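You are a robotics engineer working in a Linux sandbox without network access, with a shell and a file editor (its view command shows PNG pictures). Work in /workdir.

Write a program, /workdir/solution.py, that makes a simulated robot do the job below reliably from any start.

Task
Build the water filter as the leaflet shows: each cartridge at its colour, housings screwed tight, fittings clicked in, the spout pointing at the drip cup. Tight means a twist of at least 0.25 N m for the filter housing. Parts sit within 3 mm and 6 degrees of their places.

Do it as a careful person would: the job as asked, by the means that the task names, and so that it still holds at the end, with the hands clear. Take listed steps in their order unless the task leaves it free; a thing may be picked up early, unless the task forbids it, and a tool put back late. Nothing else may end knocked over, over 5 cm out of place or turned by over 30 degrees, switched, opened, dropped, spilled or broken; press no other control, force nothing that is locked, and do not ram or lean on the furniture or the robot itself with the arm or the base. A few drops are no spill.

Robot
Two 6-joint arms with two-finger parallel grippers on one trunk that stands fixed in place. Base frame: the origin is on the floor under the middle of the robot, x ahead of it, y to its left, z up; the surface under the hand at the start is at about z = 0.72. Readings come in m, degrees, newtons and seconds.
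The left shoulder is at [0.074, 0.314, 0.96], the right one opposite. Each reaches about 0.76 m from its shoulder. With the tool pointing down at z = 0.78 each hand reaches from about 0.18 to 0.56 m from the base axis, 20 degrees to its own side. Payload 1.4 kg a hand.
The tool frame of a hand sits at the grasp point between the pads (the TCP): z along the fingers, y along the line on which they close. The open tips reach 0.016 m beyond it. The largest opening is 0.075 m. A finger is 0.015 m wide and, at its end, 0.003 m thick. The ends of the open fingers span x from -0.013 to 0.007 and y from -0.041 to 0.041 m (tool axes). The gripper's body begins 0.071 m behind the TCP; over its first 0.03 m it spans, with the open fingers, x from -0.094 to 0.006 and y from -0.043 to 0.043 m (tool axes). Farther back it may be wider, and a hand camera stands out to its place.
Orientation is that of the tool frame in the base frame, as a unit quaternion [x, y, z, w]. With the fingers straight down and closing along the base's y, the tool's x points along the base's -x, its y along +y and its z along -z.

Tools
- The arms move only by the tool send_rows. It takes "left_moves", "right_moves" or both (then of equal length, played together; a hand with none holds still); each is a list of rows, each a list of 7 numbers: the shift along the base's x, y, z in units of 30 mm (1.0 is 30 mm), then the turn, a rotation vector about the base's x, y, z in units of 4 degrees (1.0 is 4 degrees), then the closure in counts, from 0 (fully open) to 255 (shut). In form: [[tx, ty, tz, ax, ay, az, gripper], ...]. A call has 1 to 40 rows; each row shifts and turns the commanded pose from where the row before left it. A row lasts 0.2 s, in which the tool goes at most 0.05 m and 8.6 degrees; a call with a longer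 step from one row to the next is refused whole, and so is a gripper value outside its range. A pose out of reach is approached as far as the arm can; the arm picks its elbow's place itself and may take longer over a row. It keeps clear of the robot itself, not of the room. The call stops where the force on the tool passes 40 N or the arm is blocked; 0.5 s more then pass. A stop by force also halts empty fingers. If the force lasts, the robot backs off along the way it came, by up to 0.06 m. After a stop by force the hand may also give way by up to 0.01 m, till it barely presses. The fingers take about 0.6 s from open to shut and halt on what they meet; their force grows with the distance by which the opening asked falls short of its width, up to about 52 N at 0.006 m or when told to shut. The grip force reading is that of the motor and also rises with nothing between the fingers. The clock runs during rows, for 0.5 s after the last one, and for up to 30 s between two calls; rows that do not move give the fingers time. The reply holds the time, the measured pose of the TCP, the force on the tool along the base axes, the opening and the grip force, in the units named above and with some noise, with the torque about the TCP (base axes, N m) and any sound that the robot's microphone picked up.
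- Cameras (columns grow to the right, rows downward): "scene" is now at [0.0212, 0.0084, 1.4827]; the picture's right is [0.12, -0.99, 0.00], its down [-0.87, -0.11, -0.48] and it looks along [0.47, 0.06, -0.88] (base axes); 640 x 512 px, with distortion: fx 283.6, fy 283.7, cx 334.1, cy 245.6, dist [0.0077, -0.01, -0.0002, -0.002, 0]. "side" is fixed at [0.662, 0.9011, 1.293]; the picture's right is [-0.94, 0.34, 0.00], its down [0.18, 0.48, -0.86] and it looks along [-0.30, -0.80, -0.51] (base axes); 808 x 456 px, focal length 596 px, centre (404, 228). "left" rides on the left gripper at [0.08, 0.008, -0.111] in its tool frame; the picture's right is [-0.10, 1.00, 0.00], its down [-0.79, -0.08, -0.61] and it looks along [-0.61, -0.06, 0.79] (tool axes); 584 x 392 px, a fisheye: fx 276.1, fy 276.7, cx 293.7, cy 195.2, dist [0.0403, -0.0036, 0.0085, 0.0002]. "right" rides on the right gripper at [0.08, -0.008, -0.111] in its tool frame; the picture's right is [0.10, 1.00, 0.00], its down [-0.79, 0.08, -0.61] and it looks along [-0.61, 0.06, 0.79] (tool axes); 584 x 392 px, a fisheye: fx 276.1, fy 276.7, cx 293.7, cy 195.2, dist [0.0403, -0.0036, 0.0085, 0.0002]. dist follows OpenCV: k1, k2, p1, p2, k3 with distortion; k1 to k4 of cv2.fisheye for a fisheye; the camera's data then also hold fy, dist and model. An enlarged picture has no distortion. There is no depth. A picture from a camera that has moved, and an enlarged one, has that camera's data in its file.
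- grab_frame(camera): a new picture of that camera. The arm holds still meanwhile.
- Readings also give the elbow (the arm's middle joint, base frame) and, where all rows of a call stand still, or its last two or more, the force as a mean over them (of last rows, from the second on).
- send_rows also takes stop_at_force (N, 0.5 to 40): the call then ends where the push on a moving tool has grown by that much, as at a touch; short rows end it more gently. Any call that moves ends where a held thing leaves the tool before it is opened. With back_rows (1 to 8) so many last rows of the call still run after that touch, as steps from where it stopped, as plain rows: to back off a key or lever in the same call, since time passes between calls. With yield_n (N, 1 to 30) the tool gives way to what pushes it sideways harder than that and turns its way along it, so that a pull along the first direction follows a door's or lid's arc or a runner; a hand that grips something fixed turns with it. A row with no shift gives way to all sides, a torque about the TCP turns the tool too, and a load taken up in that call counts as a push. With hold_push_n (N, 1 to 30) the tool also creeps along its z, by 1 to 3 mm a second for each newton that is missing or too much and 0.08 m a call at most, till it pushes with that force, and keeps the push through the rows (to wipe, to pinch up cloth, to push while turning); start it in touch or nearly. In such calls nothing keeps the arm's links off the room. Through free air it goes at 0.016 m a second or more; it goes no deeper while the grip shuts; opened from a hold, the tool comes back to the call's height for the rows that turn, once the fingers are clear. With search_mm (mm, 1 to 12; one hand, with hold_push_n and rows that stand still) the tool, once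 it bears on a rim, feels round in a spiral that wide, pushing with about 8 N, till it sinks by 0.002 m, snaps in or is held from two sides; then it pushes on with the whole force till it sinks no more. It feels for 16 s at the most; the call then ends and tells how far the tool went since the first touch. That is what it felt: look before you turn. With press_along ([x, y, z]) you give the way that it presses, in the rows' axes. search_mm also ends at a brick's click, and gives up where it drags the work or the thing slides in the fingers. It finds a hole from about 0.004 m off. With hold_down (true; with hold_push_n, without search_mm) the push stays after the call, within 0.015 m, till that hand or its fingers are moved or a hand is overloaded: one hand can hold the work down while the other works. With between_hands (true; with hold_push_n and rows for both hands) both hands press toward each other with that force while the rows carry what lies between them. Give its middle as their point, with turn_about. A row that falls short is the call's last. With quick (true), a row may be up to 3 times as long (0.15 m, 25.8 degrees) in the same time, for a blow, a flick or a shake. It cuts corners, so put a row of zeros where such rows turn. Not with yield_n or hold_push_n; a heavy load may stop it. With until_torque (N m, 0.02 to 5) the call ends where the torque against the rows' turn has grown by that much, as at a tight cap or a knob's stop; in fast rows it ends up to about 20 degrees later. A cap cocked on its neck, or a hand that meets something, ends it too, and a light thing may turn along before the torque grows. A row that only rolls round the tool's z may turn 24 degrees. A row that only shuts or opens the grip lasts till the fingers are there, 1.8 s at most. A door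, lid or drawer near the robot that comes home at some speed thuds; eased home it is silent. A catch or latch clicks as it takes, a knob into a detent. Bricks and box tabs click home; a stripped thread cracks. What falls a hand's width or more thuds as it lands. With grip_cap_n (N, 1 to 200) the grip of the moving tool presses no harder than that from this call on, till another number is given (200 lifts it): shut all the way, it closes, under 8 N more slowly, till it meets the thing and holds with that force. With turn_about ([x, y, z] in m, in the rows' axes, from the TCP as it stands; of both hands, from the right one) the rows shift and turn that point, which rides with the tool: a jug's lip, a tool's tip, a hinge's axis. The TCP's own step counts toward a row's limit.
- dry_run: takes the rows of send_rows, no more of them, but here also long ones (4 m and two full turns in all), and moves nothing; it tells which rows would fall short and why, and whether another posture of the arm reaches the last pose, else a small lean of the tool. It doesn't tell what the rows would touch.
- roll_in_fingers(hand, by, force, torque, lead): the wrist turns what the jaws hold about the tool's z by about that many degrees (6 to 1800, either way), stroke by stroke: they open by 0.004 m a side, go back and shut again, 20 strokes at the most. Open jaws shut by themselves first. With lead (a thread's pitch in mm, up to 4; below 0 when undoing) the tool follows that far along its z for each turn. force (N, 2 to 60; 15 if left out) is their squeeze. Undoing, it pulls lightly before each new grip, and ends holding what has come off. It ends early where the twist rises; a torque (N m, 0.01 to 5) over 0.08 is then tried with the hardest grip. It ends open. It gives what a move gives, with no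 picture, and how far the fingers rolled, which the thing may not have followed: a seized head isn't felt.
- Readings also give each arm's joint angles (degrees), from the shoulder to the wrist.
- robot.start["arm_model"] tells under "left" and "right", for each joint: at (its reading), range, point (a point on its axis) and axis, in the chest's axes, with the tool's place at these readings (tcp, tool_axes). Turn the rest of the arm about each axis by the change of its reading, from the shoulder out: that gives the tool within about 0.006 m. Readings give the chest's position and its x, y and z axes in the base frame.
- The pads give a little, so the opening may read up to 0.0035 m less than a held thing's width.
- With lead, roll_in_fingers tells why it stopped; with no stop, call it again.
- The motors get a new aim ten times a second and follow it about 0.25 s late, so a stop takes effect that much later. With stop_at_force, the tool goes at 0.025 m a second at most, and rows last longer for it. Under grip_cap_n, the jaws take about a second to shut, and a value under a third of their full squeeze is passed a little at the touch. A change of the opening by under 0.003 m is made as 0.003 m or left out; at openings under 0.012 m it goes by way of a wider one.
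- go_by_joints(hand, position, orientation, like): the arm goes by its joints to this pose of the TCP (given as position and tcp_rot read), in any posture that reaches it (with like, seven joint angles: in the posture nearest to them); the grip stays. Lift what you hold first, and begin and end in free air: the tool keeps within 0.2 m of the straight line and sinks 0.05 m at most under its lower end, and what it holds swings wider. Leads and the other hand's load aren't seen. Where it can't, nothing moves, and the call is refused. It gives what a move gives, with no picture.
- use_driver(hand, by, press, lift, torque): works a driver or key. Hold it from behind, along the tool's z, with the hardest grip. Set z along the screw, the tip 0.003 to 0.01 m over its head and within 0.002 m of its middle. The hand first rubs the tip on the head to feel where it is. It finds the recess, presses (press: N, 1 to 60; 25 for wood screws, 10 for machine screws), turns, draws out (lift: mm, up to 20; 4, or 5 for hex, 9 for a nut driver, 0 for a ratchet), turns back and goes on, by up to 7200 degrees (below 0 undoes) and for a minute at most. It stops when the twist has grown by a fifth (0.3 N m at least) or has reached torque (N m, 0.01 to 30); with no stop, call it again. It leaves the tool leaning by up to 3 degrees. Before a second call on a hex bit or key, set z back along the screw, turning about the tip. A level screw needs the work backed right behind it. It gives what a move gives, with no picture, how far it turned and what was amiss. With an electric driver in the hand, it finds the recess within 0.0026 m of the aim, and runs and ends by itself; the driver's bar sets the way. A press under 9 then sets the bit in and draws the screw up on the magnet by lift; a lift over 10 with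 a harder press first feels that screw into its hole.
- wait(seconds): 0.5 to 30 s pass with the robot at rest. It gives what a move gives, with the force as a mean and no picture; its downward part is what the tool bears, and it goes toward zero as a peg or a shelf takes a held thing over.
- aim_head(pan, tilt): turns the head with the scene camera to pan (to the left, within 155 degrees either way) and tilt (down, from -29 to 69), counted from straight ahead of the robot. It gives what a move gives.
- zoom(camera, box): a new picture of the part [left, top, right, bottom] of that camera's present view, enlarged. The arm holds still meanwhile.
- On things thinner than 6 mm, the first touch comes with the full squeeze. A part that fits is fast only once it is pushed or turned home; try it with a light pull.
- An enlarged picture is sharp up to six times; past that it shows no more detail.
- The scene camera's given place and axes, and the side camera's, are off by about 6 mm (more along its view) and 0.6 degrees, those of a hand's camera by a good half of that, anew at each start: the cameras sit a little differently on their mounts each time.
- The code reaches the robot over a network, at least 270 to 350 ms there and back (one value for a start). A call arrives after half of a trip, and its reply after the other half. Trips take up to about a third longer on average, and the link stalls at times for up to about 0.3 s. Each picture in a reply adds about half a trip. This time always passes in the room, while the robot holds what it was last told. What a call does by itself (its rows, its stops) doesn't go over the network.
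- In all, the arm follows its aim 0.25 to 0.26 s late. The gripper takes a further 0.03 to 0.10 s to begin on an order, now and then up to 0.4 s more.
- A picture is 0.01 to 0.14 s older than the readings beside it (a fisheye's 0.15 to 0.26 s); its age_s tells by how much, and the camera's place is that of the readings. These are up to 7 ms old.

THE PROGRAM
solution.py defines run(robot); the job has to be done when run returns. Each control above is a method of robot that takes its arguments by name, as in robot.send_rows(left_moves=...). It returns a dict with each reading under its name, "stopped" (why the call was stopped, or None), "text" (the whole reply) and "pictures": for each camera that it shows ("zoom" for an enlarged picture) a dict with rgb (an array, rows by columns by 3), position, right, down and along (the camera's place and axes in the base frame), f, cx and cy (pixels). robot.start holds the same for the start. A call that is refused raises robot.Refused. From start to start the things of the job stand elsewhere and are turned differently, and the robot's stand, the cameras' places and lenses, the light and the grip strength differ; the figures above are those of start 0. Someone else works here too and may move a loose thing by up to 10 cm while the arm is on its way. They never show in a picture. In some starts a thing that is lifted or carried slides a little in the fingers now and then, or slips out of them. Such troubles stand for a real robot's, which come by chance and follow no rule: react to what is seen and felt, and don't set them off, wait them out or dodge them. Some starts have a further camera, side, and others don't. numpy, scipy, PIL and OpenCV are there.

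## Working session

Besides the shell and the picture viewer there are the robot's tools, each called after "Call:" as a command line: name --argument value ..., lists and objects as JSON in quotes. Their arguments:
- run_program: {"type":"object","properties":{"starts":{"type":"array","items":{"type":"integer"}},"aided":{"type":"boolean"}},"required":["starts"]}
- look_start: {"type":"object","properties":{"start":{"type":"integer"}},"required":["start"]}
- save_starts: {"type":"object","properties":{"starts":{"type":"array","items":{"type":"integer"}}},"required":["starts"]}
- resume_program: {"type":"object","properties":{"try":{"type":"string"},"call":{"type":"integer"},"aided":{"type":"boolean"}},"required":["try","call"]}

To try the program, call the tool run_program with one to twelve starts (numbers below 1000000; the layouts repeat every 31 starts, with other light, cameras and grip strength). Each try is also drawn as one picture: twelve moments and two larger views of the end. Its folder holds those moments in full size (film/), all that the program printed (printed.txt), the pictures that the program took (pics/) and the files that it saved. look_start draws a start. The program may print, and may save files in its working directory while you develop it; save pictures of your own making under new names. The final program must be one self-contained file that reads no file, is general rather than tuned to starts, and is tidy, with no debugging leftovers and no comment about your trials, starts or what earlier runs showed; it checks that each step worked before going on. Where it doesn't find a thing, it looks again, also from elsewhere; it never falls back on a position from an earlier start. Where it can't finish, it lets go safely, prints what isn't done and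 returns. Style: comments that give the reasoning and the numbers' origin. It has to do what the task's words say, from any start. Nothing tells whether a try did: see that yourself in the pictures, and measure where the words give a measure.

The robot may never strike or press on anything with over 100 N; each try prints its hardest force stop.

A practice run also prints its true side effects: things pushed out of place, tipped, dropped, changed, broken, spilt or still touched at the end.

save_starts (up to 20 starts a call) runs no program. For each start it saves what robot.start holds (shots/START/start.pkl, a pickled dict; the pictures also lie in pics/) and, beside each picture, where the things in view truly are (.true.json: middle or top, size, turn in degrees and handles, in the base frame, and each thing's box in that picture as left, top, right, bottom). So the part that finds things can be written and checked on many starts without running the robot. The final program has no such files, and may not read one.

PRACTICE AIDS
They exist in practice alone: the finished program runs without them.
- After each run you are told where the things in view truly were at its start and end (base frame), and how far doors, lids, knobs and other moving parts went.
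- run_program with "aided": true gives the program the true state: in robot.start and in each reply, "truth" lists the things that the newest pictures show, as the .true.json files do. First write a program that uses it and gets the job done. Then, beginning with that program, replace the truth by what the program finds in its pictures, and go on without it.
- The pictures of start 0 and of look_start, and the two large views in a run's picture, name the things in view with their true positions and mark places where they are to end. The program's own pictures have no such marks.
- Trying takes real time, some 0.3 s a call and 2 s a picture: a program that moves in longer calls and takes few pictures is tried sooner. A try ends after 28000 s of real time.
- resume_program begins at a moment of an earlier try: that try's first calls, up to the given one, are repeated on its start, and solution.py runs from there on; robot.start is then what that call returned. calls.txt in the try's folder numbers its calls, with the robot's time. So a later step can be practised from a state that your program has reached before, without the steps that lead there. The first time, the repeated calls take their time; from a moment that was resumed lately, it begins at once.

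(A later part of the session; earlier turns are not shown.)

```bash
cd /workdir && cat src/i_hands.py
```

```text
from h_plan import *

# ----------------------------------------------------------------------------------------------
# Moving, looking, picking up and putting down
# ----------------------------------------------------------------------------------------------


def done(stopped):
    if stopped:
        raise Trouble(stopped)


def waiting_posture(arm):
    return arm.joints_for(pose(attitude(0, 25 * DEG), [0.25, 0.3 * SIDE[arm.hand], 1.03]))


def disc_round(point, radius):
    return point + radius * np.array([X, -X, Y, -Y])


class Hands:
    def __init__(self, robot):
        self.arms = {hand: Arm(robot, hand) for hand in SIDE}
        self.world = World()
        self.planner = Planner(self.world, self.arms.values())
        self.draw = np.random.default_rng(3)
        self.base = None
        self.active = None      # the arm that is not in its waiting posture
        self.clear = 0.0        # the height to which its TCP must rise before it may go elsewhere

    # ---- moving

    def go(self, arm, q, speed=0.2):
        if self.active not in (None, arm):
            self.park(self.active)
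        self.active, self.clear = arm, 0.0
        legs = self.world.route(arm, q) if joint_room(q) > 0 else None
        if legs is None:
            raise Trouble("no free way")
        for leg in legs:
            done(arm.follow([leg], speed))

    def park(self, arm):
        self.go(arm, waiting_posture(arm))
        self.active = None

    def settle(self, arm, T, point, tolerance):
        """Lands at a pose in free air, until a point of the tool frame is where that pose puts it."""
        for _ in range(4):
            done(arm.land(T))
            miss = apply(arm.tcp, point) - apply(T, point)
            note("land", miss / MM)
            if norm(miss * [1, 1, 0.6]) < tolerance:
                break

    def lift(self, arm, rise):
        way = Z if arm.held else upward(arm.tcp)
        while joint_room(arm.joints_for(shifted(arm.tcp, way * rise))) < 0 < rise:
            rise -= 5 * MM
        if rise > 0:
            done(arm.ease_to(shifted(arm.tcp, way * rise), 6 * MM))

    def hover(self, arm, T, rise, opening):
        """Goes to `rise` above a pose that lies among things, and sets the fingers for it."""
        self.go(arm, arm.joints_for(shifted(T, upward(T) * rise)))
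        arm.width = opening - SPARE
        arm.grip(opening)
        self.clear = arm.tcp[2, 3]

    def rise_clear(self, arm):
        if self.clear:
            self.lift(arm, self.clear - arm.tcp[2, 3])
        self.clear = 0.0

    # ---- looking

    def shoot(self, arm, points):
        view = arm.shoot(points)
        if arm.held:
            arm.held.T = view.T @ inv(arm.mount) @ arm.in_hand
        return view

    def frame(self, arm, thing, *more):
        """A picture that takes in a thing and more points."""
        if arm.held:
            arm.held.T = arm.tcp @ arm.in_hand
        return self.shoot(arm, np.vstack([thing.centre + 1.2 * (thing.corners - thing.centre), *more]))

    def viewpoints(self, arm, point, near, far, count):
        """Free postures, high over the table, from which the camera sees a point beside the fingers."""
        n, uniform = 4000, self.draw.uniform
        R = attitude(heading(point - waist(arm.hand)) + uniform(-80, 80, n) * DEG, uniform(-15, 50, n) * DEG,
                     uniform(-70, 70, n) * DEG)
        ray = unit(np.stack([uniform(-0.55, 0.55, n), uniform(-0.85, -0.28, n), np.ones(n)], 1))
        T = poses(R, point - np.einsum("nij,nj->ni", R, apply(arm.mount, ray * uniform(near, far, (n, 1)))))
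        q = arm.joints_for(T[T[:, 2, 3] > 0.91])
        q = q[joint_room(q) > 6 * DEG][:3 * count]
        return q[self.world.ease(arm, q, arm.opening).min(1) > 3][:count] if len(q) else q

    def look_from_elsewhere(self, point, radius, near=0.22, far=0.36):
        """The arm and a picture of the surroundings of a point, from a new side."""
        arms = sorted(self.arms.values(), key=lambda a: norm(point - waist(a.hand)) - 0.15 * (a is self.active))
        for arm in arms:
            for q in self.viewpoints(arm, point, near, far, 3)[:1]:
                self.go(arm, q)
                return arm, self.shoot(arm, disc_round(point, radius))
        raise Trouble("no place to look from")

    def locate(self, view, thing, cov, T=None):
        """Fits a thing in a view, leaving out the edges that other things hide."""
        cover([view], self.world.others(thing))
        T = thing.T if T is None else T
        found = fit(view, thing.shape, T, cov)
        for wider in (1.5, 2.5):
            if found.support < 0.7:
                found = max(found, fit(view, thing.shape, T, cov * wider ** 2), key=lambda f: f.support)
        return found

    def see_holder(self, arm, view, holder):
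        """Places the base or the block, and what rides on it, as this hand sees it now. Returns a
        function that gives the covariance of that at any point."""
        place = holder.T[:3, 3]
        level = pose(spin(2, heading(holder.T[:3, 0])), [*place[:2], TABLE]) @ holder.kind.rests[0]
        found = self.locate(view, holder, arm.doubt(place) + spread([2 * MM, 2 * MM, MM], [0, 0, DEG]), level)
        note(holder.kind.name, found, holder.T)
        if found.support < 0.4 and found.count > 60:
            holder.lost = True
            raise Trouble("the %s is not where it was" % holder.kind.name)
        if found.support > 0.4:
            self.world.move(holder, found.T)
        return lambda point: about(point, place) @ found.cov @ about(point, place).T

    def see_loose(self, arm, view, thing):
        """Places a thing that is not held as this hand sees it now. Returns how much too high it looks."""
        place = thing.T[:3, 3]
        if thing.kind is SPOUT and thing.holder:    # its mirror finish shows its turn, but not its place
            cov = self.see_holder(arm, view, thing.holder)(place) + spread(0.3 * MM, np.array([0.7, 0.7, 4]) * DEG)
        else:
            cov = arm.doubt(place) + about_centre(thing.shape, thing.T, [4, 4, 1], [1.5, 1.5, 4])
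        found = self.locate(view, thing, cov)
        note("loose", found, thing.T, colour_match(view, thing.shape, found.T))
        if found.support < 0.5 or colour_match(view, thing.shape, found.T) < 0.35:
            thing.lost = True
            raise Trouble("it is not where it was")
        thing.T = rested(thing.kind, found.T)
        return apply(found.T, thing.shape.centre) - thing.centre

    def see_held(self, arm, view):
        """Measures how the thing sits in the fingers: it may have slid or tipped between the pads."""
        thing, tcp = arm.held, view.T @ inv(arm.mount)
        M = about(thing.T[:3, 3], apply(tcp, TIP)) @ np.kron(np.eye(2), tcp[:3, :3])
        found = self.locate(view, thing, M @ spread(np.array([3, 0.7, 3]) * MM, np.array([1, 4, 1]) * DEG) @ M.T)
        note("held", found, thing.T)
        if found.support < 0.4 and found.count > 15:
            raise Trouble("it is not seen in the fingers")
        thing.T, arm.in_hand = found.T, inv(tcp) @ found.T

    # ---- picking up and putting down

    def pick(self, arm, thing, grip, turn, lift):
        relative = turn @ grip.T
        goal, opening = thing.T @ relative, min(grip.width + SPARE, OPEN)
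        rise = rise_for(thing, thing.T, goal)
        self.hover(arm, goal, rise, opening)
        arm.width = grip.width
        offset = self.see_loose(arm, self.frame(arm, thing), thing)
        if not np.isfinite(self.world.stance_costs(arm, (thing.T @ relative)[None], opening, rise, True)[0]):
            raise Trouble("seen from close by, that grip has no room")
        goal = shifted(thing.T @ relative, offset)
        self.settle(arm, shifted(goal, upward(goal) * (rise - 10 * MM)), TIP, 2.5 * MM)
        for tolerance in (1.6, 2.5, 4):
            done(arm.ease_to(goal))
            if norm(apply(arm.tcp, TIP) - apply(goal, TIP)) < tolerance * MM:
                break
        else:
            raise Trouble("something is in the fingers' way")
        arm.grip(0, grip_cap_n=thing.kind.squeeze)
        note("grip", arm.opening / MM, arm.squeeze, difference(arm.tcp, goal))
        # The pads give by up to 3.5 mm, so thin things read as shut; the picture tells of those.
        if not -6 * MM < arm.opening - grip.width < 3 * MM:
            thing.lost = True
            raise Trouble("the fingers did not close on it")
        thing.T, thing.holder = shifted(thing.T, offset), None
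        arm.hold(thing)
        self.lift(arm, lift)
        self.clear = 0.0
        self.see_held(arm, self.frame(arm, thing))

    def turn_costs(self, arm, T, rise):
        """What it costs to put the held thing at pose T, for each of its turns."""
        thing, before = arm.held, arm.held.T
        arm.held, thing.T = None, T
        tcp = T @ thing.kind.turns @ inv(arm.in_hand)
        costs = self.world.stance_costs(arm, tcp, min(arm.width + SPARE, OPEN), rise, True)
        arm.held, thing.T = thing, before
        return costs

    def bring(self, arm, T, rise):
        """Carries the held thing to `rise` above pose T. Returns the turn about its z that suits best."""
        costs = self.turn_costs(arm, T, rise)
        if not np.isfinite(costs.min()):
            raise Trouble("it can't be put there with this grip")
        turn = arm.held.kind.turns[np.argmin(costs)]
        self.go(arm, arm.joints_for(shifted(T @ turn @ inv(arm.in_hand), Z * rise)), 0.15)
        self.clear = arm.tcp[2, 3]
        return turn

    def let_go(self, arm):
        thing = arm.held
        arm.hold(None)
        thing.T = arm.tcp @ arm.in_hand
        arm.grip(min(arm.width + SPARE, OPEN))
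        self.lift(arm, rise_for(thing, thing.T, arm.tcp))
        self.clear = 0.0

    def put_down(self, arm, T):
        """Leaves the held thing on the table. The aim lies 2 mm deep, so that it surely touches."""
        thing = arm.held
        T = T @ self.bring(arm, T, 35 * MM)
        self.see_held(arm, self.frame(arm, thing))
        self.settle(arm, shifted(T @ inv(arm.in_hand), Z * 15 * MM), arm.in_hand[:3, 3], 4 * MM)
        done(arm.ease_to(shifted(T @ inv(arm.in_hand), Z * -2 * MM)))
        self.let_go(arm)
        thing.T = pose(T[:3, :3], [*thing.T[:2, 3], T[2, 3]])
        self.see_loose(arm, self.frame(arm, thing), thing)

    def put_aside(self, arm):
        """Leaves the held thing wherever there is room near by."""
        thing = arm.held
        thing.T = arm.tcp @ arm.in_hand
        rests = self.planner.spare_rests(thing)
        costs = [self.turn_costs(arm, T, 35 * MM).min() + 3 * norm(T[:3, 3] - thing.T[:3, 3]) for T in rests]
        if not np.isfinite(min(costs, default=np.inf)):
            raise Trouble("no room to put it down")
        self.put_down(arm, rests[int(np.argmin(costs))])
```

```bash
cd /workdir && cat src/e_arm.py src/f_world.py
```

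```text
from d_shapes import *

# ----------------------------------------------------------------------------------------------
# One arm: its calibration, its camera and its motion
# ----------------------------------------------------------------------------------------------
OPEN = 0.075
SPARE = 14 * MM     # the fingers come and go this much wider than the thing
ROW = np.repeat([30 * MM, 4 * DEG], 3)      # the units of a row
# Corners of a finger (tool frame, mm, y from its pad), to blank it out of pictures.
FINGER = np.array([[6, 0, 17], [-8, 0, 17], [6, 4, 17], [-8, 4, 17], [-39, 0, -19], [9, 0, -54], [9, 21, -44],
                   [-60, 0, -40], [-50, 20, -42]])
# How far a joint's aim must lead it before it moves; the shoulder's grows with the weight on it.
DEAD_BAND = np.array([0.22, 0.45, 0.55, 0.55, 0.5, 0.45]) * DEG
DEAD_BAND_PER_NM = np.array([0, 0.05, 0.02, 0, 0, 0]) * DEG
QUIET = np.array([1, -1, 1, -1, -1, 1])     # joints that swing this way together hardly move the tool
STIFFNESS = np.array([80, 80, 80, 20, 10, 10.0])    # N m for a radian of lead
# What the readings miss, with the size to expect: joint offsets, sag per N m, gear play, the place
# of the arm's foot, and the place of the hand on the wrist.
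OFFSET, SAG, PLAY, FOOT, WRIST = (slice(6 * k, 6 * k + 6) for k in range(5))
ERROR_MEAN = np.r_[np.zeros(6), [0, .05, .03, .25, .3, .05], [.2, .05, .03, .04, .09, .05], np.zeros(12)] * DEG
ERROR_SIZE = np.r_[np.array([1, .7, 1, 2, 2, 2, .01, .04, .15, .25, .3, .2] + [.04] * 6) * DEG,
                   [4 * MM] * 3, [.7 * DEG] * 3, [.7 * MM] * 3, [.3 * DEG] * 3]


class Trouble(Exception):
    """A step did not work. The hands are emptied, lost things are looked for, and it is tried again."""


def camera_pose(picture):
    axes = np.array([picture["right"], picture["down"], picture["along"]]).T
    return pose(Rotation.from_matrix(axes).as_matrix(), picture["position"])


def about(point, origin):
    """Matrix that restates a nudge about `origin` as a nudge about `point`."""
    M = np.eye(6)
    M[:3, 3:] = -skew(point - origin)
    return M


class Arm:
    """Poses are true ones in the room unless they are called nominal; q are the motors' angles."""

    def __init__(self, robot, hand):
        self.robot, self.hand = robot, hand
        start = robot.start
        model = start["arm_model"][hand]
        tool = pose(Rotation.from_matrix(np.array(model["tool_axes"]).T).as_matrix(),
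                    np.add(model["tcp"], start["chest position"]))
        self.lens = {k: start["pictures"][hand][k] for k in ("f", "fy", "cx", "cy", "dist")}
        self.frame = np.array(start["pictures"][hand]["rgb"].shape[1::-1])
        self.nominal_mount = inv(tool) @ camera_pose(start["pictures"][hand])
        self.mount = self.nominal_mount         # the camera in the tool frame
        self.error, self.error_cov = ERROR_MEAN.copy(), np.diag(ERROR_SIZE ** 2)
        self.aim = backward(hand, tool)
        self.closure = 0.0
        self.side = np.zeros(6)         # the side of its play that each gear rests on
        self.q = self.aim
        # The lead that holds the arm in place: six steady parts, and the weight in the hand (N).
        self.bias, self.bias_cov = np.zeros(7), np.diag(np.r_[[0.15 * DEG] * 6, 0] ** 2)
        self.heard = ""
        self.held, self.in_hand = None, np.eye(4)       # the thing in the fingers, in the tool frame
        self.width = OPEN - SPARE                       # how wide it is there
        self.read(start)

    # ---- what the readings say

    def read(self, reply):
        """Takes in a reply. The joint readings are coarse, so the tool's pose refines them."""
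        hand, s = self.hand, SIDE[self.hand]
        a = reply[hand + "_joint angles"]
        q = np.array([-s * a[0], a[1], a[3] - 90, a[4], s * (a[5] - 90), -s * a[6]]) * DEG
        T = pose(Rotation.from_quat(reply[hand + "_tcp_rot"]).as_matrix(), reply[hand + "_position"])
        weights = 1 / np.r_[[0.1 * MM] * 3, [0.06 * DEG] * 3, [0.04 * DEG] * 6]
        rows = np.vstack([jacobian(hand, q, T[:3, 3]), np.eye(6)]) * weights[:, None]
        q += np.linalg.lstsq(rows, np.r_[difference(T, forward(hand, q)), np.zeros(6)] * weights)[0]
        self.side = np.clip(self.side - (q - self.q) / (0.25 * DEG), -1, 1)
        self.q, self.angles = q, a
        self.heard += str(reply.get("heard") or "")
        self.force = np.array(reply[hand + "_force"])
        self.torque = np.array(reply[hand + "_ft_torque"])
        self.opening = reply[hand + "_opening"]
        self.squeeze = reply[hand + "_finger_force"]

    def slack(self, q, side):
        """How far each link stands from its motor."""
        e = self.error
        return e[OFFSET] + e[SAG] * weight_torques(self.hand, q) + e[PLAY] * side

    @property
    def foot(self):
        there = pose(None, waist(self.hand))
        return nudged(there, self.error[FOOT]) @ inv(there)

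    @property
    def wrist(self):
        return nudged(np.eye(4), self.error[WRIST])

    def tcp_at(self, q, side=0):
        return self.foot @ forward(self.hand, q + self.slack(q, side)) @ self.wrist

    @property
    def tcp(self):
        return self.tcp_at(self.q, self.side)

    def links_for(self, T):
        return backward(self.hand, inv(self.foot) @ T @ inv(self.wrist))

    @property
    def usual_slack(self):
        return self.slack(np.array([0, 20, 0, 50, 0, 0]) * DEG, 0)

    def joints_for(self, T):
        """Motor angles for a stack of poses, good to a few tenths of a degree."""
        return self.links_for(T) - self.usual_slack

    def exact_joints_for(self, T, side=0):
        links = self.links_for(T)
        return links - self.slack(links - self.error[OFFSET], side)

    def error_jacobian(self, q, side, point):
        """Nudge about a point that each error gives to what the hand sees."""
        links = q + self.slack(q, side)
        J = jacobian(self.hand, links, apply(inv(self.foot), point))
        T = self.foot @ forward(self.hand, links)
        return np.hstack([J, J * weight_torques(self.hand, q), J * side, about(point, waist(self.hand)),
                          about(point, T[:3, 3]) @ np.kron(np.eye(2), T[:3, :3])])

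    def doubt(self, point):
        """Covariance of where this hand's camera sees a thing at a point."""
        J = self.error_jacobian(self.q, self.side, point)
        M = about(point, self.tcp[:3, 3])
        return J @ self.error_cov @ J.T + M @ spread(0.5 * MM, 0.15 * DEG) @ M.T

    # ---- the camera

    def window(self, points):
        """The box of the fisheye picture whose enlargement covers the points."""
        c = apply(inv(self.tcp @ self.mount), points)
        xy = np.clip(c[:, :2] / np.maximum(c[:, 2:], 0.02), -1.7, 1.7)
        low, high = xy.min(0), xy.max(0)
        middle, half = (low + high) / 2, max((high - low).max() / 2, 0.18)
        lens = self.lens
        K = np.array([[lens["f"], 0, lens["cx"]], [0, lens["fy"], lens["cy"]], [0, 0, 1]])
        dist = np.array(lens["dist"], float)
        # The enlargement is the square round the undistorted box, so a flat box sets it. One that
        # is held back by the picture's edge is widened until the square takes everything in.
        for _ in range(12):
            ends = cv2.fisheye.distortPoints(np.array([[middle - [half, 0], middle + [half, 0]]]), K, dist)[0]
            left, right = np.clip(ends[:, 0], [0, 40], [self.frame[0] - 40, self.frame[0]])
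            row = np.clip(ends[:, 1].mean(), 10, self.frame[1] - 10)
            got = cv2.fisheye.undistortPoints(np.array([[[left, row], [right, row]]]), K, dist)[0]
            if got[:, 1].mean() - (got[1, 0] - got[0, 0]) / 2 < low[1] + 0.02:
                break
            half *= 1.1
        return [float(v) for v in (left, row - 10, right, row + 10)]

    def shoot(self, points):
        """An enlarged picture that takes in the points."""
        picture = self.robot.zoom(camera=self.hand, box=self.window(points))["pictures"]["zoom"]
        q = backward(self.hand, camera_pose(picture) @ inv(self.nominal_mount))
        view = View(picture, self.tcp_at(q, self.side) @ self.mount)
        view.q, view.side = q, self.side
        for k in (1, -1):
            corners = (FINGER * [1, k, 1] + Y * k * self.opening / 2 / MM) * MM
            pixels = view.project(apply(view.T @ inv(self.mount), corners))
            cv2.fillConvexPoly(view.free, cv2.convexHull(pixels.astype(np.int32)), 0)
        view.free = cv2.erode(view.free, np.ones((7, 7), np.uint8))
        return view

    def find_fingers(self):
        """Where the camera sits on the hand, from a picture of the open fingers."""
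        view = self.shoot(apply(self.tcp, [[0, -.065, -.03], [0, .065, -.03], [0, 0, .025]]))
        view.free[:] = 1
        tcp = view.T @ inv(self.nominal_mount)
        M = about(tcp[:3, 3], view.eye)
        found = fit(view, finger_shape(self.opening), tcp, M @ spread(3.5 * MM, 0.4 * DEG) @ M.T)
        if found.support > 0.75:
            self.mount = inv(found.T) @ view.T
        return found.support > 0.75

    # ---- motion

    def agree(self):
        """Rows are steps from the pose last commanded, which is not reported. A move by joints to
        where the arm stands makes it known."""
        aim, T = self.q, forward(self.hand, self.q)
        self.read(self.robot.go_by_joints(hand=self.hand, position=T[:3, 3].tolist(), like=list(self.angles),
                                          orientation=Rotation.from_matrix(T[:3, :3]).as_quat().tolist()))
        self.aim = aim

    def send(self, aims, **options):
        """Sends the motors through a list of aims. Returns why it stopped early, if it did."""
        if not np.all(np.isfinite(aims)):
            raise Trouble("the pose is out of reach")
        path = [self.aim]
        for aim in aims:
            step = difference(forward(self.hand, aim), forward(self.hand, path[-1]))
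            parts = int(max(norm(step[:3]) / 0.048, norm(step[3:]) / (8.2 * DEG))) + 1
            path += list(np.linspace(path[-1], aim, parts + 1)[1:])
        for first in range(0, len(path) - 1, 40):
            part = np.array(path[first:first + 41])
            T = forward(self.hand, part)
            rows = [[*(difference(b, a) / ROW).tolist(), self.closure] for a, b in zip(T, T[1:])]
            reply = self.robot.send_rows(**{self.hand + "_moves": rows}, **options)
            self.read(reply)
            self.aim = part[-1]
            if reply["stopped"] or "out of reach" in reply["text"]:
                self.aim = self.q       # a call that ends early leaves the aim where the arm is
                return reply["stopped"] or "the pose is out of reach"
        return None

    def paced(self, corners, speed):
        """Aims along a joint path that starts and ends gently, at most `speed` (m/s) fast."""
        corners = np.array([self.aim] + list(corners))
        fine = np.concatenate([np.linspace(a, b, 12, endpoint=False) for a, b in zip(corners, corners[1:])]
                              + [corners[-1:]])
        T = forward(self.hand, fine)
        shift = np.linalg.norm(np.diff(T[:, :3, 3], axis=0), axis=1)
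        turn = Rotation.from_matrix(T[1:, :3, :3] @ T[:-1, :3, :3].transpose(0, 2, 1)).magnitude()
        # A row lasts 0.2 s and may go 0.05 m and 8.6 degrees.
        rows = np.r_[0, np.cumsum(np.maximum(shift / (0.2 * speed), turn / min(7 * DEG, speed * 0.75)) + 1e-9)]
        steps = np.ones(int(np.ceil(rows[-1])) + (2 if rows[-1] > 2 else 0))
        if len(steps) > 4:
            steps[[0, 1, -2, -1]] = 0.33, 0.67, 0.67, 0.33
        marks = np.cumsum(steps) / steps.sum() * rows[-1]
        return np.stack([np.interp(marks, rows, fine[:, j]) for j in range(6)], 1)

    def dead_band(self, q):
        return DEAD_BAND + DEAD_BAND_PER_NM * np.abs(weight_torques(self.hand, q))

    def lead_for(self, q, wrench, point=None):
        """The lead with which the joints exert a force and a torque at a point (the TCP if none)."""
        point = forward(self.hand, q)[:3, 3] if point is None else point
        return jacobian(self.hand, q, point).T @ wrench / STIFFNESS

    def bias_rows(self, q):
        return np.column_stack([np.eye(6), self.lead_for(q, np.eye(6)[2])])

    def follow(self, corners, speed=0.18, **options):
        """Goes through joint angles, each aim led by the friction that its joint has to overcome."""
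        aims, before = [], self.q
        lead = self.aim - self.q - self.bias_rows(before) @ self.bias
        for q in corners:
            way = q - before
            lead = lead + (np.sign(way) * self.dead_band(q) - lead) * np.clip(np.abs(way) / (0.15 * DEG), 0, 1)
            aims += [p + lead + self.bias_rows(p) @ self.bias for p in ([q] if aims else [before, q])]
            before = q
        return self.send(self.paced(aims, speed), **options)

    def shake(self, path, **options):
        """Goes through poses, one a row, while the aims swing across the dead band and then die away.

        Friction would stop the tool up to 8 mm short; shaken, it lands within 1 mm, and a part that
        is held slips into its hole from about 2 mm off."""
        joints = [self.exact_joints_for(T) for T in path]
        sizes = [2.5] * len(joints) + [2, 1.6, 1.3, 1, 0.5, 0]
        joints += joints[-1:] * 6
        swing = self.dead_band(self.q) * QUIET
        stopped = self.send([q + self.bias_rows(q) @ self.bias + swing * size * (-1) ** (len(sizes) - k)
                             for k, (q, size) in enumerate(zip(joints, sizes))], **options)
        self.side = np.zeros(6)
        return stopped

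    def ease_to(self, T, pace=4 * MM):
        """A shaken move along a straight line, by `pace` a row."""
        start = self.tcp
        d = difference(T, start)
        n = int(np.clip(max(norm(d[:3]) / pace, norm(d[3:]) / (2 * DEG)), 2, 30))
        return self.shake([nudged(start, d * min(k / n, 1)) for k in range(1, n + 3)])

    def land(self, T):
        """Eases to a pose in free air and learns the bias from where that ends (a Kalman step)."""
        stopped = self.ease_to(T)
        H, P = self.bias_rows(self.q), self.bias_cov + np.diag(np.r_[[0.05 * DEG] * 6, 0] ** 2)
        gain = P @ H.T @ inv(H @ P @ H.T + np.eye(6) * (0.12 * DEG) ** 2)
        miss = self.exact_joints_for(T) - self.q
        if not stopped and np.abs(miss).max() < 3 * DEG:
            self.bias, self.bias_cov = self.bias + gain @ miss, P - gain @ H @ P
        return stopped

    def exert(self, wrench, point):
        """Bears on what the hand holds with a force and a torque at a point of the tool frame. The
        joints are shaken, so that friction neither takes it up nor shows in the readings."""
        aim = self.q + self.bias_rows(self.q) @ self.bias
        aim += self.lead_for(self.q, wrench, apply(forward(self.hand, self.q), point))
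        swing = self.dead_band(self.q) * QUIET
        return self.send([aim + size * swing for size in (1.5, -1.5, 1.3, -1.1, 0.9, -0.5, 0, 0, 0)])

    def relax(self):
        return self.send([self.q + self.bias_rows(self.q) @ self.bias] * 2)

    def hold(self, thing):
        """Notes that a thing is in the fingers now, or none."""
        self.held = thing
        self.bias[6], self.bias_cov[6], self.bias_cov[:, 6] = 0, 0, 0
        if thing:
            self.in_hand = inv(self.tcp) @ thing.T
            self.bias[6] = thing.kind.weight
            self.bias_cov[6, 6] = (0.1 + 0.5 * thing.kind.weight) ** 2

    def grip(self, width, **options):
        """Asks for an opening and waits for the fingers."""
        self.closure = float(np.clip(255 * (1 - width / OPEN), 0, 255))
        return self.send([self.aim], **options)


def calibrate(arm, sightings, base, base_free):
    """Fits the arm's errors so that all its sightings of the base agree. Returns the base's pose,
    which is fitted along (flat on the table) if it is free."""
    flat = -np.eye(6)[:, [0, 1, 5]] * base_free
    for _ in range(4):
        total = np.diag(np.r_[ERROR_SIZE, 0.1, 0.1, 0.5] ** -2.0)
        pull = np.r_[(ERROR_MEAN - arm.error) / ERROR_SIZE ** 2, np.zeros(3)]
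        for q, side, seen, cov in sightings:
            tcp = arm.tcp_at(q, side)
            miss = difference(tcp @ arm.mount @ seen, base)
            J = np.hstack([arm.error_jacobian(q, side, base[:3, 3]), flat])
            M = about(base[:3, 3], tcp[:3, 3])
            weight = inv(cov + M @ spread(0.4 * MM, 0.1 * DEG) @ M.T)
            total += J.T @ weight @ J
            pull -= J.T @ weight @ miss
        step = np.linalg.solve(total, pull)
        arm.error = arm.error + step[:-3]
        base = nudged(base, -flat @ step[-3:])
    arm.error_cov = inv(total)[:-3, :-3]
    return base
from e_arm import *
from scipy.sparse.csgraph import dijkstra

# ----------------------------------------------------------------------------------------------
# What stands where, and ways for an arm that keep clear of it
# ----------------------------------------------------------------------------------------------
# The hand as balls (tool frame, mm): centre, radius, and the gap to other things at which it starts
# to feel cramped. Fingertips are placed by sight; the body's shape and place are known less well.
FINGER_BALLS = np.array([[x, y, z, r, margin] for z, xs, y, r, margin in (
    (14.5, (-5.5, 3.5), 1.5, 1.5, 2), (6, (-12, -4, 4), 2.2, 2.2, 2.5), (-6, (-22, -10, 3), 4, 4, 3),
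    (-21, (-33, -16, 1), 7, 7, 4), (-38, (-48, -26, -4), 12, 12, 5), (-57, (-84, -58, -32, -6), 14, 14, 6))
    for x in xs])
BODY_BALLS = np.array([[x, y, -72, 17, 7] for x in (-80, -45, -10) for y in (-31, 0, 31)]
                      + [[-44, 0, z, 31, 9] for z in (-105, -135, -165)]
                      + [[-84, 0, -97, 18, 9], [-100, 0, -170, 37, 10], [5, 0, -127, 15, 8], [38, 0, -127, 14, 8],
                         [83, -9, -124, 24, 8], [83, 9, -124, 24, 8]])
# Balls of 40 mm along the links, as shares of the way from one joint to the next.
LINK_BALLS = [(1, 0.6), (2, 0), (2, 0.25), (2, 0.5), (2, 0.75), (3, 0), (3, 0.6)]
RADII, MARGINS = np.r_[FINGER_BALLS, FINGER_BALLS, BODY_BALLS, [[0, 0, 0, 40, 12]] * len(LINK_BALLS)][:, 3:].T * MM
FAR = 0.08      # gaps wider than this are all the same


def balls(arm, q, opening):
    """The tool's poses and the centres of the arm's balls for a stack of motor angles."""
    T, places, _ = chain(arm.hand, q + arm.usual_slack)
    finger = FINGER_BALLS[:, :3] * MM + Y * np.broadcast_to(opening, len(q))[:, None, None] / 2
    body = np.broadcast_to(BODY_BALLS[:, :3] * MM, (len(q), len(BODY_BALLS), 3))
    hand = np.concatenate([finger, finger * [1, -1, 1], body], 1) @ T[:, :3, :3].transpose(0, 2, 1)
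    links = np.stack([places[:, j] + share * (places[:, j + 1] - places[:, j]) for j, share in LINK_BALLS], 1)
    return arm.foot @ T, apply(arm.foot, np.concatenate([hand + T[:, None, :3, 3], links], 1))


def joint_room(q):
    """How far the joints are from the ends of their ranges; negative if out of reach."""
    return np.nan_to_num(np.minimum(q - LOW, HIGH - q), nan=-1.0).min(-1)


class Thing:
    def __init__(self, kind, T, holder=None):
        self.kind, self.shape, self.T = kind, kind.shape, T
        self.holder = holder    # the thing that it rides on
        self.lost = False       # whether it has to be looked for

    @property
    def centre(self):
        return apply(self.T, self.shape.centre)

    @property
    def corners(self):
        return apply(self.T, self.shape.corners)


def obstacle(low, high, T=np.eye(4)):
    """A plain box (m)."""
    shape = Shape()
    shape.box(np.divide(low, MM), np.divide(high, MM))
    return Thing(Kind("obstacle", shape.close()), T)


def upward(T):
    """The way by which open fingers leave a thing: up, as far as the plane of their pads allows."""
    return unit(Z - T[..., :3, 1] * T[..., 2:3, 1])


class World:
    def __init__(self):
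        self.things = []
        self.screens = []       # parts of the room that can hide things
        # The table and the robot's own platform. Until the rest has been seen, the arms keep over the
        # tallest thing of the job and well away from where walls and leaflet may be.
        self.room = [obstacle((-1, -1, 0), (2, 2, TABLE)), obstacle((-0.1, -0.45, 0.79), (0.165, 0.45, 0.845)),
                     obstacle((0.1, -1, 0), (2, 2, 0.875)), obstacle((-1, -1, 0), (2, -0.42, 2)),
                     obstacle((0, -1, 0), (1, 2, 1), pose(spin(1, 25 * DEG), [0.52, 0, TABLE]))]
        # Each arm waits folded up on its own side while the other works.
        self.idle = {hand: obstacle((0, 0.31 * -s - 0.08, 1.0), (0.33, 0.31 * -s + 0.08, 1.4))
                     for hand, s in SIDE.items()}

    def move(self, thing, T):
        """Gives a thing a new pose, along with what rides on it."""
        change = T @ inv(thing.T)
        for other in self.things:
            if other.holder is thing:
                other.T = change @ other.T
        thing.T = T

    def of_kind(self, kind):
        return [thing for thing in self.things if thing.kind is kind]

    def others(self, thing):
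        """Everything that may hide a thing or be in its way."""
        return [t for t in self.things + self.screens if t is not thing]

    def distances(self, points, things):
        flat = points.reshape(-1, 3)
        nearest = np.full(len(flat), FAR)
        x, y, z = np.ascontiguousarray(flat.T)
        for thing in things:
            corners = thing.corners
            low, high = corners.min(0) - FAR, corners.max(0) + FAR
            near = np.flatnonzero((z < high[2]) & (x > low[0]) & (x < high[0]) & (y > low[1]) & (y < high[1]))
            if len(near):
                nearest[near] = np.minimum(nearest[near], thing.shape.distance(apply(inv(thing.T), flat[near])))
        return nearest.reshape(points.shape[:-1])

    def ease(self, arm, q, opening):
        """Gaps round the arm and what it holds, in units of the gap that feels cramped: one row for
        each posture, one column for each ball."""
        T, centres = balls(arm, q, opening)
        things = self.others(arm.held) + self.room + [self.idle[arm.hand]]
        ease = (self.distances(centres, things) - RADII) / MARGINS
        if arm.held is None:
            return ease
        skin = arm.held.shape.skin
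        skin = apply(arm.in_hand, skin[::len(skin) // 60 + 1, :3])
        load = self.distances(skin @ T[:, :3, :3].transpose(0, 2, 1) + T[:, None, :3, 3], things)
        return np.hstack([ease, load / (7 * MM)])

    def stance_costs(self, arm, T, opening, rise, lenient=False):
        """How awkward it is to bring the hand straight down by `rise` to each of a stack of poses. What
        was planned with a margin is checked leniently later, when things are measured a little off."""
        opening, rise = np.broadcast_to(opening, len(T)), np.broadcast_to(rise, len(T))
        q = np.stack([arm.joints_for(poses(T[:, :3, :3], T[:, :3, 3] + upward(T) * share * rise[:, None]))
                      for share in (0, 0.5, 1)])
        room = joint_room(q).min(0)
        tilt = np.abs(T[:, 2, 1])       # of the line on which the fingers close
        least_room, least_tip, least_body = (0.1 * DEG, -1.4, -0.1) if lenient else (2.5 * DEG, 0, 0.3)
        cost = np.where((room > least_room) & (tilt < 0.66), np.exp(-np.abs(room) / (7 * DEG)) + tilt ** 2, np.inf)
        tips = np.r_[MARGINS < 3.5 * MM]
        for level, closing, weight in ((q[0], 0, 1), (q[2], 0, 0.3), (q[1], 0, 0.3), (q[0], SPARE - 2 * MM, 0)):
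            live = np.flatnonzero(np.isfinite(cost))
            if len(live):
                ease = self.ease(arm, level[live], opening[live] - closing)[:, :len(tips)]
                tip, body = ease[:, tips].min(1), ease[:, ~tips].min(1)
                fits = (tip > least_tip) & (body > least_body)
                cost[live[fits]] += weight * (np.exp(-tip[fits]) + 3 * np.exp(-body[fits]))
                cost[live[~fits]] = np.inf
        return cost

    def route(self, arm, goal):
        """Joint angles that lead to the goal, one straight leg after another; None if none is found.

        The legs of a random road map are checked only when the shortest way wants them."""
        draw = np.random.default_rng(1)
        levers = np.array([0.45, 0.45, 0.4, 0.25, 0.2, 0.1])
        ends = np.array([arm.q, goal])
        tight = self.ease(arm, ends, arm.opening).min(1)

        def leg_cost(a, b):
            span = norm((nodes[a] - nodes[b]) * levers)
            along = np.linspace(0, 1, int(span / 0.012) + 3)
            ease = self.ease(arm, nodes[a] + along[:, None] * (nodes[b] - nodes[a]), arm.opening).min(1)
            # A moving arm strays from its path, so it needs wide gaps, save where it starts and ends.
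            needed = np.full(len(along), 1.6)
            for end, way in ((a, along), (b, 1 - along)):
                if end < 2:
                    needed = np.minimum(needed, tight[end] - 0.3 + way * span / 0.03)
            return np.inf if np.any(ease < needed) else 0.1 + span * (1 + 20 * np.exp(-ease).mean())

        for count in (20, 60, 150):
            raised = [arm.joints_for(shifted(T, Z * up - back * unit((T[:3, 3] - waist(arm.hand)) * [1, 1, 0])))
                      for T in map(arm.tcp_at, ends) for up in (0.04, 0.09, 0.15) for back in (0, 0.4 * up, up)]
            blend = ends[0] + draw.uniform(0, 1, (8 * count, 1)) * (ends[1] - ends[0])
            blend += draw.normal([0, -10, 0, 0, 0, 0], np.sqrt(count) * np.array([3, 4, 4, 4, 3, 3]), blend.shape) * DEG
            nodes = np.vstack([raised, blend])
            nodes = nodes[joint_room(nodes) > 2 * DEG]
            nodes = np.vstack([ends, nodes[self.ease(arm, nodes, arm.opening).min(1) > 2.2][:count + 18]])
            costs = 0.1 + np.linalg.norm((nodes[:, None] - nodes) * levers, axis=2)
            checked = set()
            while len(checked) < 400:
                total, before = dijkstra(np.where(np.isfinite(costs), costs, 0), indices=1, return_predecessors=True)
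                if not np.isfinite(total[0]):
                    break
                path = [0]
                while path[-1] != 1:
                    path.append(before[path[-1]])
                fresh = [leg for leg in zip(path, path[1:]) if frozenset(leg) not in checked]
                if not fresh:
                    return nodes[path[1:]]
                for a, b in fresh:
                    checked.add(frozenset((a, b)))
                    costs[a, b] = costs[b, a] = leg_cost(a, b)
        return None
```

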